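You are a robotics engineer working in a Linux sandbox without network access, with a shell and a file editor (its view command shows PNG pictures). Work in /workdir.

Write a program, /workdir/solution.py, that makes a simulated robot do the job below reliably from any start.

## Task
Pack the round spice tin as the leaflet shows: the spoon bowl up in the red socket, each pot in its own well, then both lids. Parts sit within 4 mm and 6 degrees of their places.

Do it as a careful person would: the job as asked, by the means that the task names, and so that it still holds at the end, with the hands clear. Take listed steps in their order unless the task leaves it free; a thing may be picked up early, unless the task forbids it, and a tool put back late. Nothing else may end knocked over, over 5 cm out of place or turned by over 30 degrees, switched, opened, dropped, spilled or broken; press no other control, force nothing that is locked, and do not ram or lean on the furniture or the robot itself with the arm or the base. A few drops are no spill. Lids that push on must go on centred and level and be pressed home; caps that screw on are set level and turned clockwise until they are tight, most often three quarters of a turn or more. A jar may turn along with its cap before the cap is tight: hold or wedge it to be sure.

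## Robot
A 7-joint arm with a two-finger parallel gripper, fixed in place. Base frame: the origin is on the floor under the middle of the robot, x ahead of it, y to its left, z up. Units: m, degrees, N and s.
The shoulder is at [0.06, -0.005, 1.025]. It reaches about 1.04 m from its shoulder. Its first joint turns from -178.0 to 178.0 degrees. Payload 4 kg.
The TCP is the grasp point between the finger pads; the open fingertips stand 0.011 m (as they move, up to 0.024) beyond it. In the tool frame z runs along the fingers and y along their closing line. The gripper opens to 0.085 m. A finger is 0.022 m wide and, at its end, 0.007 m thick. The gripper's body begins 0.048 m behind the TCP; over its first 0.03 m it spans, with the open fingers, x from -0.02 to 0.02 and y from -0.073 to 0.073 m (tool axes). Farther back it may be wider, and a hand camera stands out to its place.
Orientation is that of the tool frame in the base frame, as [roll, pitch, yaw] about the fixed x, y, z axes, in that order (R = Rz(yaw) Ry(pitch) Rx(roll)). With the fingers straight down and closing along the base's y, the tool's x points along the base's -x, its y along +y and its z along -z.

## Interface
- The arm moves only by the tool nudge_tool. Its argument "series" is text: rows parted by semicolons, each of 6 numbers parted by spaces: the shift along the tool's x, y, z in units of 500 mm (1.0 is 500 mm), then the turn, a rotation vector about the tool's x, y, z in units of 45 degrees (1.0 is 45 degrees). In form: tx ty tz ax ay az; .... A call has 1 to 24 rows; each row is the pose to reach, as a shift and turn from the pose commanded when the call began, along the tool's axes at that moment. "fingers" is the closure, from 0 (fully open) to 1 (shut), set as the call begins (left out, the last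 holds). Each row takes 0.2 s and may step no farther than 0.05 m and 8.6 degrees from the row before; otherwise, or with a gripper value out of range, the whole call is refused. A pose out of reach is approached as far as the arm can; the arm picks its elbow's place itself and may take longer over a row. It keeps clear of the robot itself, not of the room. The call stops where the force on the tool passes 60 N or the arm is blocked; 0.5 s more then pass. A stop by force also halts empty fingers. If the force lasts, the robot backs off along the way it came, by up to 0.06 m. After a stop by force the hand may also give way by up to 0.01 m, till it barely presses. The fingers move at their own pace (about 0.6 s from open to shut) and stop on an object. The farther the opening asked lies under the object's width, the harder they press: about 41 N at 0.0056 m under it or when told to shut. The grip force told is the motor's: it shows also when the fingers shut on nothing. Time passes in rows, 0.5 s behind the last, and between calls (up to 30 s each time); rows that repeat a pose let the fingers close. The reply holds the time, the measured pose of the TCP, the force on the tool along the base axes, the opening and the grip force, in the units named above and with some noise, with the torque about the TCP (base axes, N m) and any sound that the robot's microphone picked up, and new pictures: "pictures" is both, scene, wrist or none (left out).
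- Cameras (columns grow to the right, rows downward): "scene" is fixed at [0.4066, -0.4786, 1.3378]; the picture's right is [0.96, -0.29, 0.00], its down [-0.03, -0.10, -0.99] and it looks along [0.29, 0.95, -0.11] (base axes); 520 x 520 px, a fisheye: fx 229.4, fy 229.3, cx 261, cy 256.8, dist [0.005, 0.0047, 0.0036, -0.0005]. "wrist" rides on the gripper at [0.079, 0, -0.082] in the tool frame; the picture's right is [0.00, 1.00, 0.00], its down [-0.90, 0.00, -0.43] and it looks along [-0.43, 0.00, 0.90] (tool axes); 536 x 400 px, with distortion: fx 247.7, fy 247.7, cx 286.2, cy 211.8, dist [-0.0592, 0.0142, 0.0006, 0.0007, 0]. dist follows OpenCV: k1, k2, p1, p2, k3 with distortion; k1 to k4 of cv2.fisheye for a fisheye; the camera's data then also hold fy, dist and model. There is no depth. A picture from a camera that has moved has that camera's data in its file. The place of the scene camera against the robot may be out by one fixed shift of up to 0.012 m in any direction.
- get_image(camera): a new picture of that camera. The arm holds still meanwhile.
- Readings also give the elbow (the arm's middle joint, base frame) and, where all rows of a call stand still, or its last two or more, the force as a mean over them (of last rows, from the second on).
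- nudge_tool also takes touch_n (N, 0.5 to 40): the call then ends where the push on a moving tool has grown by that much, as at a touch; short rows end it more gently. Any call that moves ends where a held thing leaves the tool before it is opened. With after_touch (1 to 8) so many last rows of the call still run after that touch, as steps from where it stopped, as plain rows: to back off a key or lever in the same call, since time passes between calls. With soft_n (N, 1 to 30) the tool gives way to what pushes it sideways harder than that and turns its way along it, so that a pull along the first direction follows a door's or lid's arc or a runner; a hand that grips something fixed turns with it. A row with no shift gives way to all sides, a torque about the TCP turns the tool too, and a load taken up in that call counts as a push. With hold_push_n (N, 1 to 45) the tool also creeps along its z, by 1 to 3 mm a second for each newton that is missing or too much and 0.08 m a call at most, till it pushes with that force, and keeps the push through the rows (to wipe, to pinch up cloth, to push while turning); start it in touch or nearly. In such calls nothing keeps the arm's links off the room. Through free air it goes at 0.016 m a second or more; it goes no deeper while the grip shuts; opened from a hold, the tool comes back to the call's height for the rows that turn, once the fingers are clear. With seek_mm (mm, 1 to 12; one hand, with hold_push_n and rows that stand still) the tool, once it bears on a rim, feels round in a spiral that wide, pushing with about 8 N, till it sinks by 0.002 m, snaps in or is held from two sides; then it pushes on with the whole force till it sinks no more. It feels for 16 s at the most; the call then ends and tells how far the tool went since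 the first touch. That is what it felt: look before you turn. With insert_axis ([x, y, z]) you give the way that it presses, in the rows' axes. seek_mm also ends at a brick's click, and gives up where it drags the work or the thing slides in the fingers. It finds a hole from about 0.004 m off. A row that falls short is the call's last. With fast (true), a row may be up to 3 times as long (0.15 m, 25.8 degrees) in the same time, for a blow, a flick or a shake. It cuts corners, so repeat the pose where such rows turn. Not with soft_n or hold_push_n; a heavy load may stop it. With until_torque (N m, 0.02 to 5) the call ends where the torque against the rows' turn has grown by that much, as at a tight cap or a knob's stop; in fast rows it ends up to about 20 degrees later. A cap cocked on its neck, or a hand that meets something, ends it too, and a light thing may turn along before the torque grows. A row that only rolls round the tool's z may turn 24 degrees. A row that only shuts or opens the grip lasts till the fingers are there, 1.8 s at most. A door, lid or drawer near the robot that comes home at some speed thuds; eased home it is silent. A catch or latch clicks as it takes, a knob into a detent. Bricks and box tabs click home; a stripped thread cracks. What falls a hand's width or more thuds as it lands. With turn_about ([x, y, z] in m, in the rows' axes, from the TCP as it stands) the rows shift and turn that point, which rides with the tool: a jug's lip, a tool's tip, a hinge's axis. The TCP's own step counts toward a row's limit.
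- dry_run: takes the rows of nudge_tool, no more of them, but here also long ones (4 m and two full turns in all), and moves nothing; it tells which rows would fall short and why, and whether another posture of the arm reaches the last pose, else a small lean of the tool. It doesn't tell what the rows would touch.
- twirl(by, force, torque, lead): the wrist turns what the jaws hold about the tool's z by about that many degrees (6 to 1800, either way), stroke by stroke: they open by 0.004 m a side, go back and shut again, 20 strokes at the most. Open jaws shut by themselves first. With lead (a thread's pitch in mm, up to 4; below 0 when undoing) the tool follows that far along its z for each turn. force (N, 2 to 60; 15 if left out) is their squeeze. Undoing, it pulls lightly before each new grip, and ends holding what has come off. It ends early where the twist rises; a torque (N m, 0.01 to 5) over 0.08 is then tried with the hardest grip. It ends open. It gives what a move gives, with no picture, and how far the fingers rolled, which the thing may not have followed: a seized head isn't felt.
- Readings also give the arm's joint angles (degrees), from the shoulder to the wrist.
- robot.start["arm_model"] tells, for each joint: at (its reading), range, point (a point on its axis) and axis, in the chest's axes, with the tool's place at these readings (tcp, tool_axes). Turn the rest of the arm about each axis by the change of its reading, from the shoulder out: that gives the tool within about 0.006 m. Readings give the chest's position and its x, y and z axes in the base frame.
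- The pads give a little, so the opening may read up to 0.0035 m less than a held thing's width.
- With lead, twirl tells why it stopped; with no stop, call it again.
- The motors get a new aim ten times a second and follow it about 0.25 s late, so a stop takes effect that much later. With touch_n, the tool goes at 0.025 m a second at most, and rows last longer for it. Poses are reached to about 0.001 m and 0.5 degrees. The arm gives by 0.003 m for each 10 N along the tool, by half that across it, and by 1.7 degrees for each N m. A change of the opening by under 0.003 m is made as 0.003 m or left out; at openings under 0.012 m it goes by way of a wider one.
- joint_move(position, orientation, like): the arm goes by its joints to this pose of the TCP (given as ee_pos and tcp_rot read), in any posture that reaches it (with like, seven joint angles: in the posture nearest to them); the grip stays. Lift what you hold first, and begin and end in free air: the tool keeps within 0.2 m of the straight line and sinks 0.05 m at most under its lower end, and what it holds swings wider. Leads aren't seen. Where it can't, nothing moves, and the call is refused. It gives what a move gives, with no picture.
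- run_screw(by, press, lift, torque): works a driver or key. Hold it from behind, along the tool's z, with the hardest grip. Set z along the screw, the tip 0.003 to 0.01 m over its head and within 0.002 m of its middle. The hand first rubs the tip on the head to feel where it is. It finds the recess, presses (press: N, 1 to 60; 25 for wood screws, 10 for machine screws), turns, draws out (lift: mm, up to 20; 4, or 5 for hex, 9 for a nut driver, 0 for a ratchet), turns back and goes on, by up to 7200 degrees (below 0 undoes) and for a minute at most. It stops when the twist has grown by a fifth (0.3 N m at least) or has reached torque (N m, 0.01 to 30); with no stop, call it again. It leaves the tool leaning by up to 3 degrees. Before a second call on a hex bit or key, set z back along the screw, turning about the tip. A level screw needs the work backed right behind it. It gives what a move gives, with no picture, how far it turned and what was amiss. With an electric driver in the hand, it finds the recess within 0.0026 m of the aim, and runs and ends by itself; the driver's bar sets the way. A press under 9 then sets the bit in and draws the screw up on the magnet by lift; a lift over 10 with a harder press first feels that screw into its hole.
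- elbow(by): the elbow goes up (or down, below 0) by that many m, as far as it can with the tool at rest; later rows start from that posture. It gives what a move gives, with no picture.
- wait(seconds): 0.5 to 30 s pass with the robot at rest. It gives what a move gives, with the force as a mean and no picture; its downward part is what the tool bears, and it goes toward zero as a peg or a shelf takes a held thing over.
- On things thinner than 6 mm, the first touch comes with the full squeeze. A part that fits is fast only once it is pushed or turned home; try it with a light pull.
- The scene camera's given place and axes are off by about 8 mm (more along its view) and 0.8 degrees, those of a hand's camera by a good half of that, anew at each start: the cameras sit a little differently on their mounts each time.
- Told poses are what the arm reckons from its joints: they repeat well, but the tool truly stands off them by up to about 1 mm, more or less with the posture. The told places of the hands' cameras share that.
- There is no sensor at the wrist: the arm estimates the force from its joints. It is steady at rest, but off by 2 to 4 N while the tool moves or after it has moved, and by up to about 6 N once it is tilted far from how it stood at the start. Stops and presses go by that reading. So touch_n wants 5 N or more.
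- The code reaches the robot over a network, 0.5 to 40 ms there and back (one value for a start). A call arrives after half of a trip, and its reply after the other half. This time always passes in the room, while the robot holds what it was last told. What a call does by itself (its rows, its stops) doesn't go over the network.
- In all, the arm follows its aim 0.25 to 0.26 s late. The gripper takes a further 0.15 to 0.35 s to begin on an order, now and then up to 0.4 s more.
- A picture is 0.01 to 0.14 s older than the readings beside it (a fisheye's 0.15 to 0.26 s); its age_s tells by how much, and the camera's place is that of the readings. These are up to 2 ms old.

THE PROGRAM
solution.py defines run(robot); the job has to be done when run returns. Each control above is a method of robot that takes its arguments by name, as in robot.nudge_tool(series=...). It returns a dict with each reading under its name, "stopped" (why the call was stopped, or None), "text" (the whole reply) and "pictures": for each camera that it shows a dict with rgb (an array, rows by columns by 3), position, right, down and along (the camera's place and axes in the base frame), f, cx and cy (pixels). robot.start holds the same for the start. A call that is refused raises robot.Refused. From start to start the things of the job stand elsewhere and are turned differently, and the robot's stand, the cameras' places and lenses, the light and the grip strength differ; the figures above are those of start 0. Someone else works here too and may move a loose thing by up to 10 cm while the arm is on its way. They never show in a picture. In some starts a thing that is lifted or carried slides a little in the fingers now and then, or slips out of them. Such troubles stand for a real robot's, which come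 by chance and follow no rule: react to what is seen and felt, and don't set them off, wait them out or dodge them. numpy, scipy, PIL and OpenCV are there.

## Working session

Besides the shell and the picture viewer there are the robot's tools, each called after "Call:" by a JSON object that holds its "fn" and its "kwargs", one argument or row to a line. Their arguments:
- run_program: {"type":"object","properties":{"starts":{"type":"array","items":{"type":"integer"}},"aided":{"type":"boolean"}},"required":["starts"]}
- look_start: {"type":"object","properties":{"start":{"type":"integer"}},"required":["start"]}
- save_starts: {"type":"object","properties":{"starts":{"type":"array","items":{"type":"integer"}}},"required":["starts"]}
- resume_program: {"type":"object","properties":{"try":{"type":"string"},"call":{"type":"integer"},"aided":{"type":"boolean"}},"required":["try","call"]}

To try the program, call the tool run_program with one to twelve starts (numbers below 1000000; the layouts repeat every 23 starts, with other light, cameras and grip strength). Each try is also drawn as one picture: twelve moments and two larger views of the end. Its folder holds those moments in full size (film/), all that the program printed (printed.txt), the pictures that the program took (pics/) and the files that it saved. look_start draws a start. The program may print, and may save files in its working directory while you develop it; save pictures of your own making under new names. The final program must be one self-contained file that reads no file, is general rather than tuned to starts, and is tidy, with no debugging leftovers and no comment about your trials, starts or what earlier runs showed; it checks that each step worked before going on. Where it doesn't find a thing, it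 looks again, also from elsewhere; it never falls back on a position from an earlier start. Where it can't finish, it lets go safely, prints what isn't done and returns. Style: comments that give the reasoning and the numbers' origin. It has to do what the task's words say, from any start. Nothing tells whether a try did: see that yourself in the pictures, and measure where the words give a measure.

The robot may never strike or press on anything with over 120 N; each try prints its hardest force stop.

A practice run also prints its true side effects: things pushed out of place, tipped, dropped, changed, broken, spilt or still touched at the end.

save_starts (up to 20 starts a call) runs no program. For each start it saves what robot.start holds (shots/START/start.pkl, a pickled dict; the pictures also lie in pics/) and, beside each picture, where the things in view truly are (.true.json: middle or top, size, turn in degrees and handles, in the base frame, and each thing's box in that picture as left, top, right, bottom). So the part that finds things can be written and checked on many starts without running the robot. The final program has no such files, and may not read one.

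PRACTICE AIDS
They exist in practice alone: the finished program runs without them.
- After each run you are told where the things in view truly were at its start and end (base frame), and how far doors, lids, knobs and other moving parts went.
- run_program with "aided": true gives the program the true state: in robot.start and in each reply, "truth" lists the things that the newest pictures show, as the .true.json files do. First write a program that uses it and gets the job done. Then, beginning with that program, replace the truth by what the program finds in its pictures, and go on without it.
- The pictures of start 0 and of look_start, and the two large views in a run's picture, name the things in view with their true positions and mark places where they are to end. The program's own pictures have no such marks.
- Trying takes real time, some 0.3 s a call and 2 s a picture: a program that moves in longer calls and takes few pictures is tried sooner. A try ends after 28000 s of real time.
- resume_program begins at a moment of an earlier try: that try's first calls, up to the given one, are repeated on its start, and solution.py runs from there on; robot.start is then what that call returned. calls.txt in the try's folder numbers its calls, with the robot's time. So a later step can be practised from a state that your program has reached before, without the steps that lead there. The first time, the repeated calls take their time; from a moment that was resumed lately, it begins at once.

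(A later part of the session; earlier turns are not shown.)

```bash
cd /workdir && cat src/a_base.py src/c_things.py src/e_arm.py
```

```text
"""Packs the round spice tin as its leaflet shows: the spoon, the seven pots, then both lids.

All seeing is done with the hand camera. It first calibrates its own mount; things are then found
by fitting their known outlines to the pictures' edges, and pots are told apart by colour. Each part
is looked at before the grasp, in the hand and in its place, and is lowered by touch. A step that
fails is repeated from a new look.

Lengths are in m and angles in degrees. The parts' sizes and colours were measured in calibrated
close-ups; the hand's sizes come from its description and from its outline in its own camera.
"""
import copy
import itertools
from collections import Counter, namedtuple
from contextlib import suppress

import cv2
import numpy as np
from scipy.fft import irfft2, next_fast_len, rfft2
from scipy.optimize import least_squares, linear_sum_assignment
from scipy.spatial.transform import Rotation

UP = np.array([0.0, 0.0, 1.0])


class Trouble(Exception):
    """A step did not work out."""


class NoWay(Trouble):
    """A pose can't be reached from where the arm is; nothing has moved."""


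# ---------------------------------------------------------------------------------------- geometry

def wrap(angle):
    return (angle + 180) % 360 - 180


def unit(angle):
    """Level unit vector(s) at that angle from x."""
    a = np.radians(angle)
    return np.stack([np.cos(a), np.sin(a), np.zeros_like(a)], -1)


def bearing(v):
    return np.degrees(np.arctan2(v[1], v[0]))


def level(v):
    """Length of the level part."""
    return np.linalg.norm(np.asarray(v)[..., :2], axis=-1)


def turn(axes, angles):
    return Rotation.from_euler(axes, angles, degrees=True).as_matrix()


def rotvec(matrix):
    return Rotation.from_matrix(matrix).as_rotvec(degrees=True)


def spin(vector):
    return Rotation.from_rotvec(vector, degrees=True).as_matrix()


class Pose(namedtuple('Pose', 'at axes')):
    """A point and three axes (the matrix's columns)."""

    def __call__(self, points):
        return self.at + np.asarray(points) @ self.axes.T

    def __matmul__(self, other):
        return Pose(self(other.at), self.axes @ other.axes)

    def inverse(self):
        return Pose(-self.axes.T @ self.at, self.axes.T)

    def shifted(self, by):
        return Pose(self.at + by, self.axes)

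    def at_height(self, z):
        return Pose(np.r_[self.at[:2], z], self.axes)

    @property
    def tilt(self):
        return np.degrees(np.arccos(np.clip(self.axes[2, 2], -1, 1)))


def upright(at, yaw=0.0):
    return Pose(np.array(at, float), turn('z', yaw))


# ----------------------------------------------------------------------------------- the arm's build

SHOULDER = np.array([0.06, -0.005, 1.025])                      # from the robot's description
UPPER_ARM, FOREARM, WRIST_TO_TCP = 0.4208, 0.3143, 0.3095       # from the robot's arm model
CAMERA = np.array([0.077, 0.0, -0.082])                         # in the tool frame; for aiming only
CAMERA_TILT = 25.4                                              # toward the fingers
OPEN = 0.085                                                    # the widest opening
RELEASE = 0.007                                                 # added to the opening to let go
EMPTY = 0.002                                                   # the thinnest part, the spoon's bowl, reads 2.9 mm


def attitude(side, lean):
    """Tool axes with the camera toward `side` and the fingers tipped that way by `lean`."""
    return turn('z', side) @ turn('y', -lean) @ np.diag([1.0, -1.0, -1.0])


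def heading(tool):
    """The `side` of a tool pose, read from its closing line."""
    return bearing(tool.axes[:, 1]) + 90


def leaning(tool):
    """The `lean` of a tool pose."""
    return np.degrees(np.arctan2(tool.axes[2, 0], -tool.axes[2, 2]))


def azimuth(point):
    return bearing(point - SHOULDER)


def twist(tool):
    """The heading against the arm's plane, which is about the last joint's angle."""
    return wrap(heading(tool) - azimuth(tool.at))


def reachable(tool):
    """Whether the arm gets there elbow up, not quite stretched and with the wrist bent under 110.

    The upper arm has to lean forward: when it stands upright, the shoulder may flip over.
    """
    wrist = tool.at - WRIST_TO_TCP * tool.axes[:, 2] - SHOULDER
    far = np.linalg.norm(wrist)
    if not 0.3 < far < UPPER_ARM + FOREARM - 0.013:
        return False
    out = wrist / far
    along = (UPPER_ARM ** 2 - FOREARM ** 2 + far ** 2) / (2 * far)
    elbow = along * out + np.sqrt(UPPER_ARM ** 2 - along ** 2) * (UP - out * out[2]) / level(out)
    return (elbow @ unit(bearing(wrist)) > UPPER_ARM * np.sin(np.radians(5))
            and (wrist - elbow) @ tool.axes[:, 2] > FOREARM * np.cos(np.radians(110)))


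def nearest(tool, allowed):
    """That pose, drawn in toward the robot or pushed out as little as it takes to be allowed."""
    out = unit(azimuth(tool.at))
    others = (tool.shifted(sign * far * out) for far in np.arange(0, 0.2, 0.005) for sign in (-1, 1))
    return next(filter(allowed, others), tool)


def fingertip(gap):
    """How far the tips stand beyond the TCP: 11 mm when open, more as their 57 mm links swing in."""
    return 0.011 + np.sqrt(0.0571 ** 2 - (0.0376 - (OPEN - gap) / 2) ** 2) - 0.0437


def finger_pieces(gap):
    """The fingers at this opening as convex pieces, each as its corners in the tool frame."""
    y, z = gap / 2, fingertip(gap)
    pieces = [(0.0110, [(y, z), (y + 0.007, z), (y + 0.009, z - 0.038), (y, z - 0.038)]),
              (0.0140, [(y + 0.008, z - 0.030), (y + 0.031, z - 0.046), (y + 0.031, z - 0.056),
                        (y + 0.003, z - 0.050)]),
              (0.0195, [(y + 0.002, z - 0.040), (y + 0.015, z - 0.040), (0.024, -0.078), (0.006, -0.078)]),
              (0.0140, [(y + 0.018, z - 0.047), (y + 0.031, z - 0.047), (0.073, -0.072), (0.04, -0.09)])]
    return [np.array([(x, sign * py, pz) for py, pz in profile for x in (-half, half)])
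            for half, profile in pieces for sign in (1, -1)]


def hand_points(gap):
    """Points all over the fingers, the wrist and the camera, for keeping clear of things."""
    fingers = [np.linspace(c, np.roll(c, 2, 0), 8).reshape(-1, 3) for c in finger_pieces(gap)]
    fingers += [edges[::2] * (0, 1, 1) for edges in fingers]
    wrist = [0.045 * unit(np.arange(0.0, 360, 20)) + z * UP for z in np.arange(-0.075, -0.3, -0.02)]
    camera = CAMERA + list(itertools.product((-0.02, 0, 0.02), (-0.03, 0, 0.03), (-0.03, -0.01, 0.01)))
    return np.concatenate(fingers + wrist + [camera])


# -------------------------------------------------------------------------------------- the things

BOARD_HEIGHT = 0.789        # a first guess only: the height of the tin's rim settles it
BOARD_THICKNESS = 0.009
WORK_AREA = (0.38, -0.55), (0.92, 0.85)      # the part of the table that the arm can serve

# The leaflet's steps in order, and each pot's well: its angle from the red socket, anticlockwise
# from above (None: the middle one).
WELLS = {'red': 150, 'yellow': -150, 'white': None, 'brown': 90, 'green': -90, 'orange': 30, 'black': -30}
STEPS = ['spoon', *WELLS, 'clear lid', 'steel lid']

# As `colour` gives them.
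COLOURS = {'red': (0.37, 0.03, 0.2), 'yellow': (0.11, 0.26, 0.55), 'white': (-0.01, 0.0, 1.1),
           'brown': (0.10, 0.08, 0.1), 'green': (-0.10, 0.18, 0.35), 'orange': (0.28, 0.15, 0.45),
           'black': (0.0, -0.02, -0.3), 'rest': (0.08, 0.11, 0.35), 'spoon': (0.10, 0.27, -0.1)}

# The tin's frame: the origin in the middle of its rim, x toward the socket.
TIN_HEIGHT = 0.0857
TIN_FLOOR = 0.004 - TIN_HEIGHT
SOCKET_MOUTH = np.array([0.078, 0.0, 0.029 - TIN_HEIGHT])
RIM = [ring(0.0928, 0, count=64), ring(0.096, 0, count=64)]
# The spoon's handle has this play each way in the socket. It tends to tip toward the hollow's
# side, so it is stood against that side of the socket.
SPOON_PLAY = 0.0014


def well(name):
    return np.zeros(3) if WELLS[name] is None else 0.061 * unit(WELLS[name])


def tin_inside(packed):
    """The edges that tell how the tin is turned: its empty wells and the lids of the packed pots."""
    return [ring(0.0248, TIN_FLOOR + POT.foot, 0.0058, 32, well(name)) if name in packed
            else ring(0.030, TIN_FLOOR + 0.0105, 0, 32, well(name)) for name in WELLS if WELLS[name] is not None]


def spoon_bowl(eye):
    """A flat ellipsoid beside the handle's axis, less so from the hollow's side; outlined like a stretched ball."""
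    middle = np.array([-0.0004 if eye[0] < -0.5 * np.linalg.norm(eye) else -0.0015, 0, 0])
    size = np.array([0.0015, 0.008, 0.011])
    sight = (eye - middle) / size
    across = np.cross(UP, sight) / level(sight)
    upward = np.cross(sight, across) / np.linalg.norm(sight)
    c, s, _ = unit(np.arange(-60.0, 241, 12.5)).T[:, :, None]       # the handle joins below
    ways = size * (c * upward - s * across)
    return middle + size * (c * across + s * upward), ways / np.linalg.norm(ways, axis=1, keepdims=True)


def spoon_handle(length, count):
    """The handle's flanks down to `length` under the bowl's middle; it widens from 4.4 to 6.6 mm."""
    depth = np.linspace(0.013, length, count)

    def piece(eye):
        across = np.cross(UP, eye) / level(eye)
        half = np.hypot(np.interp(depth, (0.012, 0.047), (0.0022, 0.0033)) * across[1], 0.0017 * across[0])
        middle, flank = np.outer(-depth, UP), np.outer(half, across)
        return np.r_[middle + flank, middle - flank], np.tile(UP, (2 * count, 1))
    return piece


# outline: what shows of it as it stands; held: what shows of it in the hand; foot: how far its
# origin lies over its underside; knob: how far over its origin the knob begins; width: the knob's;
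# radius: its own; seat: its origin's height over the tin's rim when in place; entry: how far over
# that it begins to go in; slack: how far short of its seat it may be let go, to drop in by itself.
Kind = namedtuple('Kind', 'outline held foot knob width radius seat entry slack')

POT_TOP = [ring(0.0248, 0, 0.0058), ring(0.0072, 0.016, 0.016, 16)]         # origin: middle of its lid
POT = Kind(POT_TOP, POT_TOP + [ring(0.0245, -0.0345)], foot=0.0383, knob=0.0, width=0.0148, radius=0.0255,
           seat=TIN_FLOOR + 0.0383, entry=0.012, slack=0.005)
CLEAR_TOP = [ring(0.0922, 0, 0.002, 64), ring(0.008, 0.013, 0, 24)]
CLEAR_LID = Kind(CLEAR_TOP, CLEAR_TOP, foot=0.002, knob=0.001, width=0.016, radius=0.092,
                 seat=0.066 - TIN_HEIGHT, entry=0.022, slack=0.004)
STEEL_TOP = [ring(0.097, 0, 0.002, 64), ring(0.0875, 0, 0, 32), ring(0.012, 0.0235, 0.019, 24)]
STEEL_LID = Kind(STEEL_TOP, STEEL_TOP, foot=0.0105, knob=0.0055, width=0.0237, radius=0.097,
                 seat=0.0885 - TIN_HEIGHT, entry=0.008, slack=0.006)
# The spoon's origin is the middle of its bowl, with x toward the back of the bowl. It has no
# knob, so it is held by the bowl's edges.
SPOON = Kind([spoon_bowl, spoon_handle(0.025, 8)],
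             [spoon_bowl, spoon_handle(0.045, 14), line((0.0012, -0.002, -0.047), (0.0012, 0.002, -0.047), 10)],
             foot=0.047, knob=-0.006, width=0.016, radius=0.009, seat=TIN_FLOOR + 0.047, entry=0.025, slack=0.004)
KINDS = {'spoon': SPOON, **{name: POT for name in WELLS}, 'clear lid': CLEAR_LID, 'steel lid': STEEL_LID}

# A pot or the spoon that has fallen over lies with its x up. The likely heights of its origin over
# the board, each with its tilt: a pot may lie anyhow on the board or the wells, and in the tin on other
# pots too; the spoon may lie flat, lean or lie on something, or stick in its rest's hole.
FALLEN = 25     # a thing that stands leans by half of that at most
POT_FALLS, TIN_FALLS = ([(middle + 0.019 * np.cos(np.radians(tilt)), tilt) for tilt in range(30, 140, 15)]
                        for middle in (0.028, 0.06))
SPOON_FALLS = [(0.005, 90), (0.005, 120), (0.025, 65), (0.028, 90), (0.05, 35)]
# A spoon that lies hollow up, as seen from the pose that fits it when taken to lie hollow down.
HOLLOW_UP = Pose(np.array([-0.002, 0, 0]), turn('zy', (180, -2.7)))
HANDLE_WIDTH = 0.006
BODY_MIDDLE, BODY_WIDTH = np.array([0, 0, -0.019]), 0.0496
LYING_POT = [cylinder(0.0248, -0.0383, 0, 0.0023, 14), seam(0.0253, -0.0065), cylinder(0.0074, 0, 0.016, 0.001, 6)]

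# The spoon's rest is a 40 mm square block, 22 mm high; the spoon's tip stands 4 mm over its foot.
REST_HEIGHT = 0.022
REST = [line(0.02 * unit(a) + 0.018 * unit(a + 90), 0.02 * unit(a) - 0.018 * unit(a + 90), 12)
        for a in (0.0, 90.0, 180.0, 270.0)]

# The leaflet is an A3 sheet that leans back by 29 degrees; the origin is the middle of its foot.
LEAFLET_HALF = 0.211
LEAFLET_SLOPE = turn('y', 29) @ UP
LEAFLET = [line((0, -0.2, 0), (0, 0.2, 0), 16)] + [
    line((0, y, 0) + 0.01 * LEAFLET_SLOPE, (0, y, 0) + 0.2 * LEAFLET_SLOPE, 16) for y in (-LEAFLET_HALF, LEAFLET_HALF)]

FACE = np.concatenate([r * unit(np.arange(0.0, 360, 15)) for r in (0.012, 0.016, 0.019)])   # beside a knob
BOWL = np.array([(-0.0015, y, z) for y in np.linspace(-0.004, 0.004, 5) for z in np.linspace(-0.006, 0.006, 7)])


def colour_miss(measured, name):
    """How far a colour lies from the named thing's, in units of the scatter between pictures.

    Glare and shade pale a colour by up to 40 % but leave its hue.
    """
    hue, bright = np.array(COLOURS[name][:2]), COLOURS[name][2]
    strength = np.clip(measured[:2] @ hue / (hue @ hue), 0.6, 1.25)
    return float(np.hypot(np.linalg.norm(measured[:2] - strength * hue) / 0.02, (measured[2] - bright) / 0.3))


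# ------------------------------------------------------------------------------------------ moving

class Arm:
    """Moves to poses in the base frame. Every move starts from the measured pose and is checked."""

    def __init__(self, robot):
        self.robot, self.reply = robot, robot.start
        self.holding, self.lost_at = False, None

    @property
    def tool(self):
        return tool_pose(self.reply)

    @property
    def gap(self):
        return self.reply['finger_gap']

    def unfold(self, tool):
        """Takes the elbow-up posture with a straight wrist, which `reachable` and `twist` assume."""
        angles = Rotation.from_matrix(tool.axes).as_euler('xyz', degrees=True)
        self.reply = self.robot.joint_move(position=tool.at.tolist(), orientation=angles.tolist(),
                                           like=[float(azimuth(tool.at)), 20, 0, 80, 0, 55, 0])

    def send(self, poses, gap=None, **options):
        """One call with a row for each pose; notices if what was held is gone."""
        start = self.tool
        steps = [start.inverse() @ pose for pose in poses]
        # A row's units are 0.5 m and 45 degrees.
        series = ';'.join(' '.join('%.5f' % v for v in (*step.at / 0.5, *rotvec(step.axes) / 45)) for step in steps)
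        if gap is not None:
            options['fingers'] = float(np.clip(1 - gap / OPEN, 0, 1))
        self.reply = self.robot.nudge_tool(series=series, **options)
        if self.holding and (self.gap < EMPTY or 'left the tool' in (self.reply['stopped'] or '')):
            # With the lags of gripper and arm, it comes to a stop about three rows after the loss.
            row = np.argmin([np.linalg.norm(pose.at - self.tool.at) for pose in poses])
            self.holding, self.lost_at = False, ([start] * 3 + poses)[row].at
            raise Trouble('it slipped out of the fingers')

    def path(self, goal, step, allowed=lambda tool: True):
        """Poses along the straightest allowed way; the hand turns the way round that its last joint can."""
        start = self.tool
        first, last = (azimuth(pose.at) + twist(pose) for pose in (start, goal))
        leaning = turn('z', -first) @ start.axes
        change = rotvec(turn('z', -last) @ goal.axes @ leaning.T)
        angle = np.hypot(np.linalg.norm(change), last - first)
        count = int(max(np.linalg.norm(goal.at - start.at) / step, angle / 8)) + 1      # a row: 50 mm, 8.6 degrees
        while count < 120:
            poses = [nearest(Pose(start.at + t * (goal.at - start.at),
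                                  turn('z', first + t * (last - first)) @ spin(t * change) @ leaning), allowed)
                     for t in np.arange(1, count + 1) / count]
            steps = [a.inverse() @ b for a, b in zip([start] + poses, poses)]
            if all(np.linalg.norm(s.at) < 0.048 and np.linalg.norm(rotvec(s.axes)) < 8.4 for s in steps):
                return poses
            count += 1 + count // 4
        raise NoWay('there is no way there')

    def move(self, goal, step=0.04, allowed=lambda tool: True, gap=None, picture=False):
        """A move through free air. A picture needs the arm at rest, so the last pose is repeated."""
        for _ in range(5):      # long ways take several calls, and a pressed arm first springs back
            poses = self.path(goal, step, allowed)
            if len(poses) > 22:
                self.send(poses[:22], gap)
            else:
                self.send(poses + poses[-1:] * (2 if picture else 1), gap, pictures='wrist' if picture else 'none')
            if self.reply['stopped']:
                raise Trouble('the arm was stopped: %s' % self.reply['stopped'])
            off = self.tool.inverse() @ poses[-1]
            if len(poses) <= 22 and np.linalg.norm(off.at) < 0.003 and np.linalg.norm(rotvec(off.axes)) < 1.5:
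                return
        raise Trouble('the arm did not get there')

    def feel(self, goal, force=7):
        """Goes toward the pose until it touches. The force reading errs by up to 4 N while moving."""
        poses = self.path(goal, max(0.003, np.linalg.norm(goal.at - self.tool.at) / 22))
        self.send(poses[:24], touch_n=force)
        return bool(self.reply['stopped'])

    def press(self):
        """Push fits take up to 45 N. The arm gives about 1 mm a newton, which is taken back afterwards."""
        if not self.feel(self.tool.shifted(-0.045 * UP), 40):
            self.send([self.tool.shifted(0.045 * UP)] * 2)

    def wipe(self, way):
        """From a touch, builds up a light push and keeps it on along the way."""
        self.send([self.tool] * 6 + self.path(self.tool.shifted(way), 0.004), hold_push_n=8)

    def fingers(self, gap):
        """They take up to 0.75 s to begin and 0.6 s to move."""
        self.holding = False
        self.send([self.tool] * 5, gap)

    def grip(self, width):
        """Shuts the fingers, and checks by their opening that they have the thing."""
        self.fingers(0.0)
        if not EMPTY < self.gap < width + 0.003:
            raise Trouble('the fingers closed to %.1f mm, not on its %.0f mm' % (1000 * self.gap, 1000 * width))
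        self.holding = True
```

```bash
cd /workdir && cat src/b_vision.py; cat t70.py; cat t71.py; cat replay.py; cat src/z_debug.py
```

```text
# ------------------------------------------------------------------------------------------ seeing

BOARD_COLOUR = np.array([0.33, 0.44, 0.57])      # as parts of the white pot's red, green and blue


def edge_field(image, seen):
    """Per pixel: the edge's direction as a doubled-angle vector, about 1 long at a clean edge; and `seen`.

    Each edge is weighed against its surroundings and the picture's own grain, so that the faint
    outline of the clear lid counts like a glaring one, whatever the light.
    """
    image = cv2.GaussianBlur(image.astype(np.float32), (0, 0), 0.9)
    gx, gy = np.atleast_3d(cv2.Scharr(image, -1, 1, 0), cv2.Scharr(image, -1, 0, 1))
    xx, yy, xy = (gx * gx).sum(2), (gy * gy).sum(2), (gx * gy).sum(2)
    power = xx + yy
    grain = np.percentile(power[seen], 30) if seen.any() else 1.0
    weight = seen / (0.5 * power + 1.5 * cv2.GaussianBlur(power, (0, 0), 2.5) + 6 * grain + 1e-3)
    return np.dstack([(xx - yy) * weight, 2 * xy * weight, seen]).astype(np.float32)


def tool_pose(reply):
    return Pose(np.array(reply['ee_pos']), turn('xyz', reply['tcp_rot']))


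class View:
    """A picture of the hand camera. `mount` is the camera's true pose as seen from its told one."""

    def __init__(self, reply, mount, white=None):
        pic = reply['pictures']['wrist']
        self.image = np.ascontiguousarray(pic['rgb'], np.uint8)
        self.lens = np.array([[pic['f'], 0, pic['cx']], [0, pic.get('fy', pic['f']), pic['cy']], [0, 0, 1.0]])
        self.dist = np.array(pic.get('dist', np.zeros(5)), float)
        u, _, vt = np.linalg.svd(np.c_[pic['right'], pic['down'], pic['along']])    # the axes come rounded
        self.camera = Pose(np.array(pic['position']), u @ vt) @ mount
        self.tool = tool_pose(reply)
        self.fields = {}
        self.seen = np.zeros(self.image.shape[:2], bool)
        self.seen[4:-4, 4:-4] = True
        for corners in finger_pieces(reply['finger_gap']):
            self.seen &= ~self.covered(self.tool(corners))
        self.white = self.find_white(white)

    def covered(self, points):
        """The pixels within the hull of these points, and 2 more all round."""
        cover = np.zeros(self.seen.shape, np.uint8)
        cv2.fillConvexPoly(cover, cv2.convexHull(np.round(self.project(points)).astype(np.int32)), 1)
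        return cv2.dilate(cover, np.ones((5, 5), np.uint8)) > 0

    def find_white(self, known):
        """What white looks like in this light, judged by the board: the bluest thing about."""
        pixels = (cv2.blur(self.image, (5, 5))[self.seen] + 1.0) / BOARD_COLOUR
        blue = np.log(pixels[:, 2] / pixels[:, 0])
        if known is None:       # a look over the table, of which the board fills a tenth
            return np.median(pixels[blue > np.percentile(blue, 94) - 0.12], 0)
        board = np.abs(blue - np.log(known[2] / known[0])) < 0.08        # only the exposure changes
        return known * (np.median(pixels[board, 1]) / known[1] if board.mean() > 0.05 else 1)

    def variant(self, image=None, seen=None):
        other = copy.copy(self)
        other.image = self.image if image is None else image
        other.seen = self.seen if seen is None else self.seen & seen
        other.fields = {}
        return other

    def brass(self):
        """The picture as green less blue, in which the spoon stands out of the grey tin and red socket."""
        return self.variant(image=(self.image @ ([0, 100, -100] / self.white)).astype(np.float32))

    def project(self, points):
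        q = (points - self.camera.at) @ self.camera.axes
        z = np.maximum(q[..., 2], 0.005)
        x, y = q[..., 0] / z, q[..., 1] / z
        r2 = np.minimum(x * x + y * y, 4.0)     # the lens model holds only inside the picture
        k1, k2, p1, p2, k3 = self.dist
        g = 1 + r2 * (k1 + r2 * (k2 + r2 * k3))
        u = x * g + 2 * p1 * x * y + p2 * (r2 + 2 * x * x)
        v = y * g + 2 * p2 * x * y + p1 * (r2 + 2 * y * y)
        return np.stack([u * self.lens[0, 0] + self.lens[0, 2], v * self.lens[1, 1] + self.lens[1, 2]], -1)

    def rays(self, pixels):
        """Unit rays through these pixels, in the camera's axes."""
        flat = cv2.undistortPointsIter(np.asarray(pixels, float).reshape(-1, 1, 2), self.lens, self.dist,
                                       None, None, (cv2.TERM_CRITERIA_COUNT, 20, 0))[:, 0]
        rays = np.c_[flat, np.ones(len(flat))]
        return rays / np.linalg.norm(rays, axis=1, keepdims=True)

    def sample(self, points):
        """The picture's values at a two-dimensional array of points, and which of those are seen."""
        pixels = self.project(points).astype(np.float32)
        return (cv2.remap(self.image, pixels, None, cv2.INTER_LINEAR),
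                cv2.remap(self.seen.astype(np.uint8), pixels, None, cv2.INTER_NEAREST) > 0)

    def field(self, blur):
        if blur not in self.fields:
            self.fields[blur] = (cv2.GaussianBlur(self.field(0), (0, 0), blur) if blur
                                 else edge_field(self.image, self.seen))
        return self.fields[blur]


def calibrate(views):
    """How the camera truly sits on its mount, which is told only to about 10 mm and 1 degree.

    With the right mount, the rays to a speck of the room from any two arm poses meet. Also gives
    the number of ray pairs that then meet within half a pixel.
    """
    sift = cv2.SIFT_create(nfeatures=1500, contrastThreshold=0.015)
    specks = []
    for view in views:
        grey = cv2.cvtColor(view.image, cv2.COLOR_RGB2GRAY)
        grey = cv2.convertScaleAbs(grey, alpha=200 / max(np.percentile(grey, 98), 1))
        keys, marks = sift.detectAndCompute(grey, view.seen.astype(np.uint8))
        if len(keys) > 10:
            # OpenCV's SIFT doubles the picture first, which shifts its points by a quarter pixel.
            specks.append((view.camera, view.rays(np.array([k.pt for k in keys]) - 0.25), marks))
    pairs = []
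    for (one, rays, marks), (other, other_rays, other_marks) in itertools.combinations(specks, 2):
        match = np.array([(m.queryIdx, m.trainIdx) for m, n in cv2.BFMatcher().knnMatch(marks, other_marks, k=2)
                          if m.distance < 0.65 * n.distance])
        if len(match) >= 8 and np.linalg.norm(one.at - other.at) > 0.03:
            pairs.append((one, rays[match[:, 0]], other, other_rays[match[:, 1]]))

    def misses(x):
        mount = Pose(x[:3] / 1000, spin(x[3:] / 10))     # mm and tenths of a degree
        out = [x / 100]                                  # keeps a poorly shown figure near zero
        for one, rays, other, other_rays in pairs:
            one, other = one @ mount, other @ mount
            a, b = rays @ one.axes.T, other_rays @ other.axes.T
            na, nb = np.cross(other.at - one.at, a), np.cross(other.at - one.at, b)
            out.append(views[0].lens[0, 0] * (na * b).sum(1) / np.sqrt((na ** 2 + nb ** 2).sum(1)))
        return np.concatenate(out)

    x = np.zeros(6)
    for pixels in (3, 1, 0.4):
        x = least_squares(misses, x, loss='cauchy', f_scale=pixels).x
    return Pose(x[:3] / 1000, spin(x[3:] / 10)), int((np.abs(misses(x)[6:]) < 0.5).sum())


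# An outline is a list of pieces. A piece takes the eye's place in the thing's own frame and gives
# points on the edges seen from there, with their directions.

def ring(radius, z, drop=0.0, count=48, centre=(0.0, 0.0)):
    """A circle about the thing's z; on the side facing the eye it shows `drop` lower (a cylinder)."""
    normals = unit(np.arange(count) * 360.0 / count)
    points = np.r_[centre[:2], z] + radius * normals

    def piece(eye):
        facing = ((eye - points) * normals).sum(1) > 0
        return points - np.outer(facing * drop, UP), np.cross(UP, normals)
    return piece


def line(start, end, count):
    points, way = np.linspace(start, end, count), np.subtract(end, start)
    return lambda eye: (points, np.tile(way / np.linalg.norm(way), (count, 1)))


def cylinder(radius, low, high, fillet, count):
    """The silhouette of a cylinder about the thing's z whose edges are rounded by `fillet`."""
    normals = unit(np.arange(3 * count) * 120.0 / count)
    ways = np.cross(UP, normals)

    def piece(eye):
        grazed = unit(bearing(eye) + np.degrees(np.arccos(min(radius / level(eye), 1))) * np.array([1, -1]))
        parts = [(radius * grazed + z * UP, [UP, UP]) for z in np.linspace(low + fillet, high - fillet, count)]
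        for z, end in ((low + fillet, -1), (high - fillet, 1)):
            cores = (radius - fillet) * normals + z * UP
            out = np.cross(ways, eye - cores)
            out /= np.linalg.norm(out, axis=1, keepdims=True) * np.where(out[:, 2:] * end > 0, 1, -1)
            shown = (out * normals).sum(1) > 0
            parts.append(((cores + fillet * out)[shown], ways[shown]))
        return [np.concatenate(part) for part in zip(*parts)]
    return piece


def seam(radius, z):
    """A line round a cylinder, as far as it faces the eye."""
    normals = unit(np.arange(0.0, 360, 7.5))

    def piece(eye):
        shown = normals[normals @ eye > radius]
        return radius * shown + z * UP, np.cross(UP, shown)
    return piece


def trace(outline, eye):
    return [np.concatenate(part) for part in zip(*(piece(eye) for piece in outline))]


def support(views, outline, pose, changes=np.zeros((1, 6)), blur=0):
    """How well the pictures' edges follow the outline: 0 by chance, 0.5 to 0.8 for the real thing.

    One figure for each change of the pose (a shift and a turn, in the pose's own axes). Each limit set
    on it lies between what the thing scores in that kind of view and what other edges there can reach.
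    """
    places, axes = pose(changes[:, :3])[:, None], (pose.axes @ spin(changes[:, 3:])).transpose(0, 2, 1)
    total = seen = size = 0
    for view in views:
        points, ways = trace(outline, pose.inverse()(view.camera.at))
        points = places + points @ axes
        pixels = view.project(points)
        du, dv = np.moveaxis(view.project(points + 1e-4 * ways @ axes) - pixels, -1, 0)
        field = cv2.remap(view.field(blur), pixels.astype(np.float32), None, cv2.INTER_LINEAR)
        along = (field[..., 0] * (dv * dv - du * du) - field[..., 1] * 2 * du * dv) / (du * du + dv * dv + 1e-12)
        total, seen, size = total + along.sum(1), seen + field[..., 2].sum(1), size + points.shape[1]
    # A pose gains nothing by hiding: at least a quarter of the outline counts as seen.
    return total / np.maximum(seen, size / 4)


def fit(views, outline, pose, shift, turning=(0, 0, 0), pivot=0.0, blurs=(2, 2, 1, 1, 1, 0, 0, 0, 0)):
    """The pose near this one that the edges support best, and that support.

    `shift` and `turning` tell how far off it may be along and about its own axes; it turns about a
    point `pivot` over its origin. Poses are drawn round it; the best tenth is kept and drawn round
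    again, on ever sharper edges.
    """
    rng = np.random.default_rng(0)
    scale = np.diag(np.r_[np.broadcast_to(shift, 3), turning])
    free = scale.diagonal() > 0
    scale[3:, :3] = np.cross(pivot * UP, np.radians(scale[3:, 3:]))
    mean, cover = np.zeros(6), np.eye(6)
    for blur in blurs:
        draws = rng.multivariate_normal(mean, cover, 240) * free
        # Straying costs a little, or a chance edge would settle what one picture hardly shows.
        scores = support(views, outline, pose, draws @ scale, blur) - 0.004 * (draws ** 2).sum(1)
        best = draws[np.argsort(-scores)[:24]]
        cover = 0.75 * (best - mean).T @ (best - mean) / len(best) + 0.1 * cover
        mean = best.mean(0)
    pose = pose @ Pose((mean @ scale)[:3], spin((mean @ scale)[3:]))
    return pose, float(support(views, outline, pose)[0])


def camera_advance(views, gap):
    """How much farther forward the camera sits than these views have it.

    The arm's own errors leave up to 3 mm of that to `calibrate`. The open pads, which look the same
    in all views, tell it to 0.5 mm by their apparent size.
    """
    y, z = gap / 2, fingertip(gap) + 0.0007
    corners = np.array([(0.01, y + 0.0075, z - 0.035), (0.01, y + 0.0075, z), (0.01, y, z), (-0.01, y, z),
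                        (-0.01, y, z - 0.035)])
    pads = [line(0.9 * a + 0.1 * b, 0.1 * a + 0.9 * b, 12)
            for pad in (corners, corners * (1, -1, 1)) for a, b in zip(pad, pad[1:])]
    still = views[0].variant(image=np.median([view.image for view in views], 0))
    still.seen = np.ones_like(still.seen)
    pose, score = fit([still], pads, still.tool, 0.0015)
    return (still.tool.at - pose.at) @ still.camera.axes[:, 2] if score > 0.5 else 0.0


def scan(views, outline, z, area, count, turns=(np.eye(3),), eye=UP):
    """The `count` likeliest poses with their origin at height z; `area` is two opposite corners.

    The outline is flattened onto that height as it looks from `eye`, given from its origin.
    """
    def flatten(points):
        return (eye + (points - eye) * eye[2] / (eye[2] - points[:, 2:]))[:, :2]

    step = 0.0015       # what a pixel covers from 0.37 m
    shapes = [[part @ axes.T for part in trace(outline, axes.T @ eye)] for axes in turns]
    shapes = [(flatten(points), (flatten(points + 1e-4 * ways) - flatten(points)).T) for points, ways in shapes]
    half = int(max(level(points).max() for points, _ in shapes) / step) + 2
    xs, ys = (np.arange(low - half * step, high + half * step, step) for low, high in zip(*area))
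    grid = np.stack(np.meshgrid(xs, ys, [z], indexing='ij'), -1)[:, :, 0]
    field = cv2.GaussianBlur(sum(edge_field(*view.sample(grid)) for view in views), (0, 0), 0.8)
    size = [next_fast_len(len(steps), real=True) for steps in (xs, ys)]
    spectrum, scores = rfft2(np.moveaxis(field, 2, 0), size), []
    for points, ways in shapes:
        doubled = 2 * np.radians(bearing(ways))
        kernel = np.zeros((3, *size), np.float32)
        np.add.at(kernel, (..., *np.round(points.T / step).astype(int)),
                  [np.cos(doubled), -np.sin(doubled), np.ones(len(points))])
        a, b, seen = irfft2(spectrum * rfft2(kernel).conj(), size)[:, half:len(xs) - half, half:len(ys) - half]
        scores.append((a + b) / np.maximum(seen, len(points) * max(0.6, len(views) / 4)))
    best = np.max(scores, 0)
    peaks = np.argwhere((best == cv2.dilate(best, np.ones((13, 13), np.uint8))) & (best > 0.1))
    peaks = peaks[np.argsort(-best[tuple(peaks.T)])[:count]]
    return [Pose(grid[i + half, j + half], turns[np.argmax([s[i, j] for s in scores])]) for i, j in peaks]


def along_sight(views, outline, pose, eye):
    """For a pose seen from that eye: the height and slope that all views support best, and that support."""
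    sight = pose.inverse()(eye) / (eye - pose.at)[2]
    changes = np.array([(*sight * rise, 0, slope, 0) for rise in np.arange(-0.015, 0.016, 0.003)
                        for slope in range(-15, 16, 5)])
    scores = support(views, outline, pose, changes, 1)
    best = changes[np.argmax(scores)]
    return pose @ Pose(best[:3], spin(best[3:])), scores.max()


def colour(views, points):
    """Red less green and green less blue, as parts of the three's sum; and that sum's logarithm.

    Taken from the darker half of the samples, since the lamp's glare can whiten most of a lid.
    """
    samples = np.concatenate([values[seen] / view.white for view in views
                              for values, seen in [view.sample(points[None])]])
    if len(samples) < len(points) / 4:
        return np.full(3, 9.0)
    r, g, b = np.median(samples[np.argsort(samples.sum(1))[:len(samples) // 2 + 1]], 0) + 0.02
    return np.array([(r - g) / (r + g + b), (g - b) / (r + g + b), np.log(r + g + b)])
from rl import *
import sys,pickle
out=[]
for k,(nm,R) in enumerate(runs('026','029','035','038')):
    if k%2!=int(sys.argv[1]): continue
    T={}
    for l in R.L[:16][::-1]: T.update({t['name']:t for t in l[2].get('truth',[])})
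    sc=Scene(); sc.tin=R.tpose(R.pics[10],'tin')
    sets=[('survey',R.pics[2],[R.view(n) for n in R.pics[:3]],WORK_AREA)]
    for n in R.pics:
        if R.where(n).endswith('pick>locate>look_down>move') and not R.where(n+1).endswith('locate>move'):
            v=R.view(n); c=v.camera.at; sets.append(('down',n,[v],square(c,0.13)))
    for kind,n,vs,area in sets[:9]:
        Tn=R.truth(n); Tn={**T,**Tn}
        f=sc.candidates(vs,'red',area,14); f=[x for i,x in enumerate(f) if all(level(x[0].at-g[0].at)>0.03 for g in f[:i])]
        for p,s in f:
            if sc.inside(p): continue
            d,c=min((level(p.at-Tn[TN[c]]['centre']),c) for c in WELLS if TN[c] in Tn)
            sh=colour(vs,p(FACE)); cm,cc=min((colour_miss(sh,q),q) for q in WELLS)
            out.append((nm,kind,n,c if d<0.012 else None,s,float(support(vs,POT_TOP[1:],p)[0]),cm,cc,p.at,level(p.at-vs[0].camera.at)))
pickle.dump(out,open('/tmp/k%s.pkl'%sys.argv[1],'wb'))
import pickle,numpy as np
np.set_printoptions(precision=2,suppress=True,linewidth=200)
O=sum([pickle.load(open('/tmp/k%d.pkl'%i,'rb')) for i in (0,1)],[])
for kind in ('survey','down'):
    for c in ('red','yellow','white','brown','green','orange','black'):
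        r=[o for o in O if o[1]==kind and o[3]==c and (kind=='survey' or o[9]<0.03)]
        print(kind,c,len(r),'score',np.sort([o[4] for o in r])[:4],'knob',np.sort([o[5] for o in r])[:5],'med %.2f'%np.median([o[5] for o in r]),'miss',np.sort([o[6] for o in r])[-3:])
    F=sorted([o for o in O if o[1]==kind and o[3] is None],key=lambda o:o[6]+10*max(0.57-o[4],0))
    print(len(F))
    for o in F[:14]: print('   ',o[0],o[2],'s %.2f k %.2f miss %.1f'%o[4:7],o[7],o[8])
print([(o[3],round(o[4],2),round(o[5],2),round(o[6],1),o[7]) for o in O if o[0]=='038_start79' and o[1]=='survey'])
"""replay.py: feed a logged run to solution.py; cut at call n"""
from rl import Run
import solution as S
class Done(BaseException): pass
class Rob:
    replay=True
    class Refused(Exception): pass
    def __init__(s,R,n): s.R,s.n,s.k,s.start=R,n,0,R.start
    def __getattr__(s,name):
        def f(**kw):
            s.k+=1
            if s.k>min(s.n,len(s.R.L)): raise Done
            r=s.R.L[s.k-1][2]
            return s.R.reply(s.k) if r.get('pictures') else r
        return f
def play(nm,n):
    S._LOG.clear(); S._F.clear(); S._T.clear()
    try: S.run(Rob(Run(nm),n))
    except Done: pass


# ---- development wrapper (not part of the final program)
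import pickle as _pk, traceback as _tb, time as _time
_TN = {'spoon': 'brass spice spoon', 'clear lid': 'clear inner lid', 'steel lid': 'steel tin lid', 'tin': 'round spice tin', **{c: c + ' spice pot' for c in WELLS}}
_LOG, _T, _F = [], {}, []
class _Rob:
    def __init__(s, r): s.r = r; s.start = r.start; s.Refused = r.Refused
    def __getattr__(s, k):
        def f(**kw):
            rep = getattr(s.r, k)(**kw)
            import inspect
            where = '>'.join(fr.function for fr in inspect.stack(0)[1:12][::-1] if fr.function not in ('w', 'run', '_run', 'send', '<listcomp>', '<module>', '_run_code', '_run_module_as_main', 'travel', 'look_from', 'pack', 'attempt', '<genexpr>'))
            keep = dict(rep)
            if rep.get('pictures'): keep['pictures'] = {c: {**p, 'rgb': cv2.imencode('.png', np.asarray(p['rgb'], np.uint8), [16, 1])[1]} for c, p in rep['pictures'].items()}
            _LOG.append((k, kw, keep, where))
            _T.update({t['name']: t for t in rep.get('truth', [])})
            _F.append('%d %s t%.1f %s gap%.1f F%s %s %s %s' % (len(_LOG), where, rep.get('time_s', 0), rep.get('ee_pos'), 1000 * rep.get('finger_gap', 0), rep.get('force'), rep.get('stopped') or '', rep.get('sound', ''), 'PIC' if rep.get('pictures') else ''))
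            return rep
        return f
def _err(name, pose, foot):
    t = _T.get(_TN[name])
    if not t or 'foot_top_z' not in t: return ''
    mid = pose((0, 0, t['size'][2] / 2 - foot))
    return '%s tilt %.0f/%d' % (np.round((mid - t['centre']) * 1000, 1), pose.tilt, t['tilt'])
def _watch(cls, fn, after):
    old = getattr(cls, fn)
    def w(self, *a, **k):
        r = old(self, *a, **k); _F.append('   %s %s' % (fn, after(self, r, *a))); return r
    setattr(cls, fn, w)
_watch(Scene, 'confirm', lambda s, r, v, n: '%s %s %s' % (n, r, _err(n, s.poses[n], KINDS[n].foot)))
_watch(Scene, 'find', lambda s, r, v, n, a: '%s %s %s' % (n, r, _err(n, s.poses[n], KINDS[n].foot) if n in s.poses else ''))
_watch(Scene, 'follow_tin', lambda s, r, *a: '%s %s' % (r, _err('tin', s.tin, TIN_HEIGHT)))
_watch(Scene, 'orient_tin', lambda s, r, *a: '%s %s yaw %.1f/%s' % (r, _err('tin', s.tin, TIN_HEIGHT), wrap(bearing(s.tin.axes[:, 0]) + 90), _T.get(_TN['tin'], {}).get('yaw')))
_watch(Scene, 'plan_grasp', lambda s, r, n: '%s lean %.0f twist %.0f gap %.3f' % (n, leaning(r[0]), twist(s.poses[n] @ r[0]), r[2]) if r[0] else 'None')
_watch(Job, 'follow_load', lambda s, r, v: '%s %s %s' % (s.held, r, _err(s.held, v.tool @ s.grip.inverse(), KINDS[s.held].foot)))
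_watch(Scene, 'seated', lambda s, r, v, n: '%s %s' % (n, r))
def _spoon(s):
    t = _T.get(_TN['spoon'])
    if not t: return ''
    q = s.scene.tin.inverse()(t['centre']) * 1000
    return 'x %.1f y %.1f tilt %d yaw %.0f' % (q[0] - 78, q[1], t['tilt'], wrap(t['yaw'] - bearing(s.scene.tin.axes[:, 0]) - 90))
_watch(Job, 'settle_spoon', lambda s, r: '%s %s' % (r, _spoon(s)))
_watch(Scene, 'find_fallen', lambda s, r, v, n, a: '%s %s' % (n, _err(n, r[n], KINDS[n].foot) if r else None))
_fit = fit
def fit(views, outline, pose, *a, **k):
    r = _fit(views, outline, pose, *a, **k)
    import sys
    who = sys._getframe(1).f_code.co_name
    if who in ('confirm', 'follow_tin', 'orient_tin', 'follow_load', 'seated', 'settle_spoon'):
        _F.append('      fit %s %.2f %s %s' % (who, r[1], np.round((pose.inverse() @ r[0]).at * 1000, 1), np.round(rotvec((pose.inverse() @ r[0]).axes), 1)))
    return r
_print = print
def print(*a):
    _F.append('PRINT ' + ' '.join(map(str, a))); _print('[%d]' % len(_LOG), *a)
_run = run
def run(robot):
    try: _run(_Rob(robot))
    except Exception: print(_tb.format_exc()[-900:])
    finally:
        if getattr(robot, 'replay', False) is not True:
            _pk.dump(({k: v for k, v in robot.start.items() if k != 'pictures'}, _LOG), open('log.pkl', 'wb')); open('full.txt', 'w').write('\n'.join(_F) + '\n')
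```

```bash
cd /workdir && ls /tmp/k0.pkl /tmp/k1.pkl; python t71.py; grep -n "PRINT\|find \|confirm" runs/038_start79/full.txt | head -50
```

```text
/tmp/k0.pkl
/tmp/k1.pkl
survey red 44 score [0.5  0.52 0.53 0.53] knob [0.28 0.29 0.3  0.31 0.31] med 0.36 miss [0.67 0.86 0.87]
survey yellow 44 score [0.54 0.55 0.6  0.61] knob [0.21 0.22 0.22 0.23 0.23] med 0.32 miss [1.18 1.44 1.56]
survey white 44 score [0.65 0.67 0.68 0.69] knob [0.26 0.29 0.3  0.32 0.34] med 0.41 miss [0.9  0.95 1.11]
survey brown 44 score [0.39 0.4  0.4  0.41] knob [0.25 0.26 0.26 0.26 0.27] med 0.36 miss [0.77 0.8  0.9 ]
survey green 44 score [0.41 0.43 0.45 0.45] knob [0.21 0.23 0.23 0.24 0.24] med 0.33 miss [0.71 1.   1.04]
survey orange 44 score [0.64 0.64 0.65 0.65] knob [0.27 0.29 0.29 0.34 0.34] med 0.40 miss [1.02 1.12 1.27]
survey black 41 score [0.28 0.28 0.3  0.3 ] knob [0.21 0.22 0.22 0.24 0.24] med 0.30 miss [1.04 1.1  1.19]
70
    038_start94 4 s 0.57 k 0.21 miss 0.3 white [ 0.92 -0.13  0.82]
    029_start46 4 s 0.61 k 0.11 miss 0.3 white [ 0.92 -0.18  0.83]
    038_start79 4 s 0.64 k 0.08 miss 0.6 white [ 0.92 -0.28  0.83]
    026_start32 4 s 0.60 k 0.19 miss 0.7 white [ 0.92 -0.13  0.83]
    026_start33 4 s 0.59 k 0.12 miss 0.7 white [ 0.92 -0.28  0.83]
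    035_start62 4 s 0.53 k 0.08 miss 0.6 white [ 0.92 -0.08  0.82]
    026_start36 4 s 0.51 k 0.12 miss 0.6 white [ 0.92 -0.08  0.83]
    038_start79 4 s 0.44 k 0.00 miss 0.5 white [ 0.92 -0.1   0.83]
    029_start39 4 s 0.43 k 0.00 miss 0.9 white [0.93 0.09 0.82]
    026_start32 4 s 0.40 k -0.01 miss 0.8 white [0.92 0.04 0.83]
    026_start29 4 s 0.30 k 0.37 miss 0.4 white [0.51 0.84 0.82]
    038_start98 4 s 0.29 k 0.14 miss 0.3 white [0.52 0.84 0.82]
    038_start98 4 s 0.31 k 0.00 miss 0.6 white [0.92 0.61 0.82]
    026_start34 4 s 0.29 k -0.08 miss 0.5 white [0.91 0.38 0.82]
down red 42 score [0.57 0.58 0.59 0.61] knob [0.3  0.3  0.3  0.33 0.35] med 0.40 miss [1.18 1.34 1.44]
down yellow 42 score [0.68 0.68 0.69 0.69] knob [0.12 0.12 0.27 0.28 0.29] med 0.46 miss [1.05 1.07 1.17]
down white 40 score [0.76 0.77 0.78 0.78] knob [0.33 0.43 0.48 0.52 0.52] med 0.62 miss [1.1  1.31 1.46]
down brown 41 score [0.55 0.55 0.55 0.55] knob [0.18 0.19 0.2  0.2  0.22] med 0.32 miss [0.78 0.8  1.  ]
down green 43 score [0.6  0.62 0.62 0.63] knob [0.17 0.22 0.22 0.26 0.27] med 0.44 miss [0.79 0.81 0.88]
down orange 35 score [0.7  0.71 0.71 0.72] knob [0.38 0.39 0.4  0.42 0.42] med 0.49 miss [0.81 0.82 0.9 ]
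down black 34 score [0.42 0.51 0.52 0.53] knob [0.08 0.15 0.19 0.2  0.22] med 0.32 miss [0.89 0.92 1.15]
260
    026_start36 106 s 0.83 k 0.00 miss 1.5 white [0.7  0.53 0.83]
    035_start65 128 s 0.41 k 0.00 miss 0.5 white [0.74 0.46 0.82]
    035_start62 124 s 0.41 k 0.00 miss 0.5 white [0.69 0.46 0.83]
    026_start36 121 s 0.39 k 0.00 miss 0.6 white [0.69 0.46 0.82]
    029_start38 122 s 0.37 k 0.00 miss 0.6 white [0.74 0.31 0.82]
    035_start66 121 s 0.35 k 0.00 miss 0.5 white [0.74 0.26 0.83]
    029_start39 79 s 0.43 k 0.05 miss 1.7 white [0.7  0.53 0.83]
    035_start64 46 s 0.53 k 0.00 miss 2.7 brown [ 0.68 -0.11  0.83]
    029_start41 45 s 0.51 k 0.00 miss 2.6 brown [ 0.68 -0.12  0.83]
    035_start60 60 s 0.34 k -0.00 miss 0.8 white [0.76 0.23 0.81]
    029_start41 124 s 0.32 k 0.00 miss 0.7 white [0.74 0.26 0.83]
    026_start31 76 s 0.31 k 0.01 miss 0.7 white [0.83 0.44 0.83]
    026_start37 94 s 0.31 k 0.18 miss 0.8 white [0.47 0.22 0.82]
    038_start91 60 s 0.28 k -0.02 miss 0.5 brown [0.73 0.03 0.82]
[('white', 0.74, 0.34, 1.1, 'white'), ('orange', 0.7, 0.4, 0.8, 'orange'), (None, 0.64, 0.08, 0.6, 'white'), ('yellow', 0.63, 0.26, 0.8, 'yellow'), ('red', 0.62, 0.38, 0.9, 'red'), ('green', 0.6, 0.35, 0.3, 'green'), ('brown', 0.54, 0.41, 0.8, 'brown'), (None, 0.44, 0.0, 0.5, 'white'), ('black', 0.43, 0.31, 0.5, 'black'), (None, 0.29, 0.12, 1.6, 'white')]
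15:   find spoon True [ 0.3  0.7 -0.1] tilt 0/2
16:   find red True [ 0.5 -0.2 -0.3] tilt 0/0
17:   find clear lid True [1.1 0.5 1.5] tilt 0/0
18:   find steel lid True [0.2 0.1 1.7] tilt 0/0
20:   find spoon True [ 0.3  1.  -0.1] tilt 0/2
24:      fit confirm 0.43 [ 0.2 -1.6  0. ] [0. 0. 0.]
25:   confirm spoon True [ 0.5 -0.6 -0.1] tilt 0/2
52:   find red True [ 0.1 -0.  -2.7] tilt 0/0
56:      fit confirm 0.64 [0.1 0.1 0.5] [0. 0. 0.]
57:   confirm red True [ 0.3  0.  -2.2] tilt 0/0
80:   find yellow True [-0.  -0.1 -2. ] tilt 0/0
84:      fit confirm 0.74 [ 0.2 -0.1  0.7] [0. 0. 0.]
85:   confirm yellow True [ 0.2 -0.2 -1.2] tilt 0/0
110:   find white True [ 290.7 -471.     3.1] tilt 0/0
114:      fit confirm 0.23 [0.3 0.1 0.2] [0. 0. 0.]
115:   confirm white False [ 290.7 -471.     3.1] tilt 0/0
116:PRINT white: it was not where it had been seen
119:   find white True [ 290.5 -471.1    3.7] tilt 0/0
123:      fit confirm 0.23 [0.2 0.5 0.6] [0. 0. 0.]
124:   confirm white False [ 290.5 -471.1    3.7] tilt 0/0
125:PRINT white: it was not where it had been seen
128:   find white True [ 290.6 -470.9    2.9] tilt 0/0
132:      fit confirm 0.22 [0.1 0.2 0.5] [0. 0. 0.]
133:   confirm white False [ 290.6 -470.9    2.9] tilt 0/0
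134:PRINT white: it was not where it had been seen
137:   find white True [ 290.6 -471.4    3.2] tilt 0/0
141:      fit confirm 0.22 [0.5 0.6 0.4] [0. 0. 0.]
142:   confirm white False [ 290.6 -471.4    3.2] tilt 0/0
143:PRINT white: it was not where it had been seen
146:   find white True [ 290.9 -471.1    3.8] tilt 0/0
150:      fit confirm 0.22 [0.1 0.2 0. ] [0. 0. 0.]
151:   confirm white False [ 290.9 -471.1    3.8] tilt 0/0
152:PRINT white: it was not where it had been seen
155:PRINT Not done: white, brown, green, orange, black, clear lid, steel lid.
```

```bash
cd /workdir && ls runs/038_start79 runs/038_start79/pics | head -30; grep -v "^      fit" runs/038_start97/full.txt | cut -c1-150 | awk '{print $1,$2}' | head -330 | tr '\n' '|' | sed 's/>move//g' | cut -c1-7000
```

```text
runs/038_start79:
calls.txt
film
film.png
full.txt
log.pkl
mount.pkl
pics
printed.txt
solution.py

runs/038_start79/pics:
000_scene.json
000_scene.png
000_wrist.json
000_wrist.png
003_wrist.json
003_wrist.png
004_wrist.json
004_wrist.png
005_wrist.json
005_wrist.png
007_wrist.json
007_wrist.png
008_wrist.json
008_wrist.png
010_wrist.json
010_wrist.png
011_wrist.json
011_wrist.png
1 prepare>unfold|2 prepare|3 prepare|4 prepare|5 prepare|6 prepare|7 prepare|8 prepare|9 prepare|10 prepare|11 prepare|12 prepare>locate_tin>look_down|orient_tin True|find spoon|find red|find clear|find steel|13 pick>locate>look_down|find spoon|plan_grasp spoon|14 pick|15 pick|confirm spoon|16 pick|17 pick>feel|18 pick>grip>fingers|19 pick>lift|20 place>line_up|follow_load spoon|follow_tin True|21 place|22 place>feel|23 place|follow_load spoon|follow_tin True|24 place|25 place>feel|26 place>let_go>fingers|27 place>let_go>lift|28 settle_spoon>locate_tin>look_down|orient_tin True|29 settle_spoon|follow_tin True|30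 settle_spoon|31 settle_spoon|32 settle_spoon>feel|33 settle_spoon>fingers|34 settle_spoon|35 settle_spoon|36 settle_spoon>fingers|37 settle_spoon>locate_tin>look_down>lift|38 settle_spoon>locate_tin>look_down|orient_tin True|39 settle_spoon|follow_tin True|40 settle_spoon|41 settle_spoon|42 settle_spoon>feel|43 settle_spoon>fingers|44 settle_spoon|45 settle_spoon|46 settle_spoon>fingers|47 settle_spoon>locate_tin>look_down>lift|48 settle_spoon>locate_tin>look_down|orient_tin True|49 settle_spoon|follow_tin True|settle_spoon True|50 pick>locate>look_down|find red|plan_grasp red|51 pick|52 pick|confirm red|53 pick|54 pick>feel|55 pick>grip>fingers|56 pick>lift|57 place>line_up|follow_load red|follow_tin True|58 place|59 place>feel|60 place|61 place>feel|62 place>let_go>fingers|63 place>let_go>lift|64 place>let_go>lift|65 check>locate_tin>look_down|orient_tin True|seated red|66 pick>locate>look_down|find yellow|plan_grasp yellow|67 pick|68 pick|confirm yellow|69 pick|70 pick>feel|71 pick>grip>fingers|72 pick>lift|73 place>line_up|follow_load yellow|follow_tin True|74 place|75 place>feel|76 place|77 place>feel|78 place>let_go>fingers|79 place>let_go>lift|80 check>locate_tin>look_down|orient_tin True|seated red|seated yellow|81 pick>locate>look_down|find white|plan_grasp white|82 pick|83 pick|confirm white|84 pick|85 pick>feel|86 pick>grip>fingers|87 pick>lift|88 place>line_up|follow_load white|follow_tin True|89 place|90 place>feel|91 place|92 place>feel|93 place>let_go>fingers|94 place>let_go>lift|95 check>locate_tin>look_down|orient_tin True|seated red|seated yellow|seated white|96 pick>locate>look_down|find brown|plan_grasp brown|97 pick|98 pick|confirm brown|99 pick|100 pick>feel|101 pick>grip>fingers|102 pick>lift|103 place>line_up|follow_load brown|follow_tin True|104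 place|105 place>feel|106 place|107 place>feel|108 place>let_go>fingers|109 place>let_go>lift|110 check>locate_tin>look_down|orient_tin True|seated red|seated yellow|seated white|seated brown|111 pick>locate>look_down|find green|plan_grasp green|112 pick|113 pick|confirm green|114 pick|115 pick>feel|116 pick>grip>fingers|117 pick>lift|118 place>line_up|follow_load green|follow_tin True|119 place|120 place>feel|121 place|122 place>feel|123 place>let_go>fingers|124 place>let_go>lift|125 check>locate_tin>look_down|orient_tin True|seated red|seated yellow|seated white|seated brown|seated green|126 pick>locate>look_down|find orange|plan_grasp orange|127 pick|128 pick|confirm orange|129 pick|130 pick>feel|131 pick>grip>fingers|132 pick>lift|133 place>line_up|follow_load orange|follow_tin True|134 place|135 place>feel|136 place|137 place>feel|138 place>let_go>fingers|139 place>let_go>lift|140 check>locate_tin>look_down|orient_tin True|seated red|seated yellow|seated white|seated brown|seated green|seated orange|141 pick>locate>look_down|find black|plan_grasp black|142 pick|143 pick|confirm black|144 pick|145 pick>feel|146 pick>grip>fingers|147 pick>lift|148 place>line_up|follow_load black|follow_tin True|149 place|150 place>feel|151 place|152 place>feel|153 place>let_go>fingers|154 place>let_go>lift|155 check>locate_tin>look_down|orient_tin True|seated red|seated yellow|seated white|seated brown|seated green|seated orange|seated black|156 settle_spoon>locate_tin>look_down|orient_tin True|157 settle_spoon|follow_tin True|settle_spoon True|158 pick>locate>look_down|find clear|plan_grasp clear|159 pick|160 pick|confirm clear|161 pick|162 pick>feel|163 pick>grip>fingers|164 pick>lift|165 place>line_up|follow_load clear|follow_tin True|166 place|167 place>feel|168 place|169 place>feel|170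 place>let_go>fingers|171 place>let_go>lift|172 check>look_down|follow_tin True|seated clear|173 pick>locate>look_down|find steel|plan_grasp steel|174 pick|175 pick|confirm steel|176 pick|177 pick>feel|178 pick>grip>fingers|179 pick>lift|180 place>line_up|follow_load steel|follow_tin True|181 place|182 place>feel|183 place|184 place>feel|185 place>press>feel|186 place>let_go>fingers|187 place>let_go>lift|188 check>look_down|seated steel|189 move|PRINT The|
```

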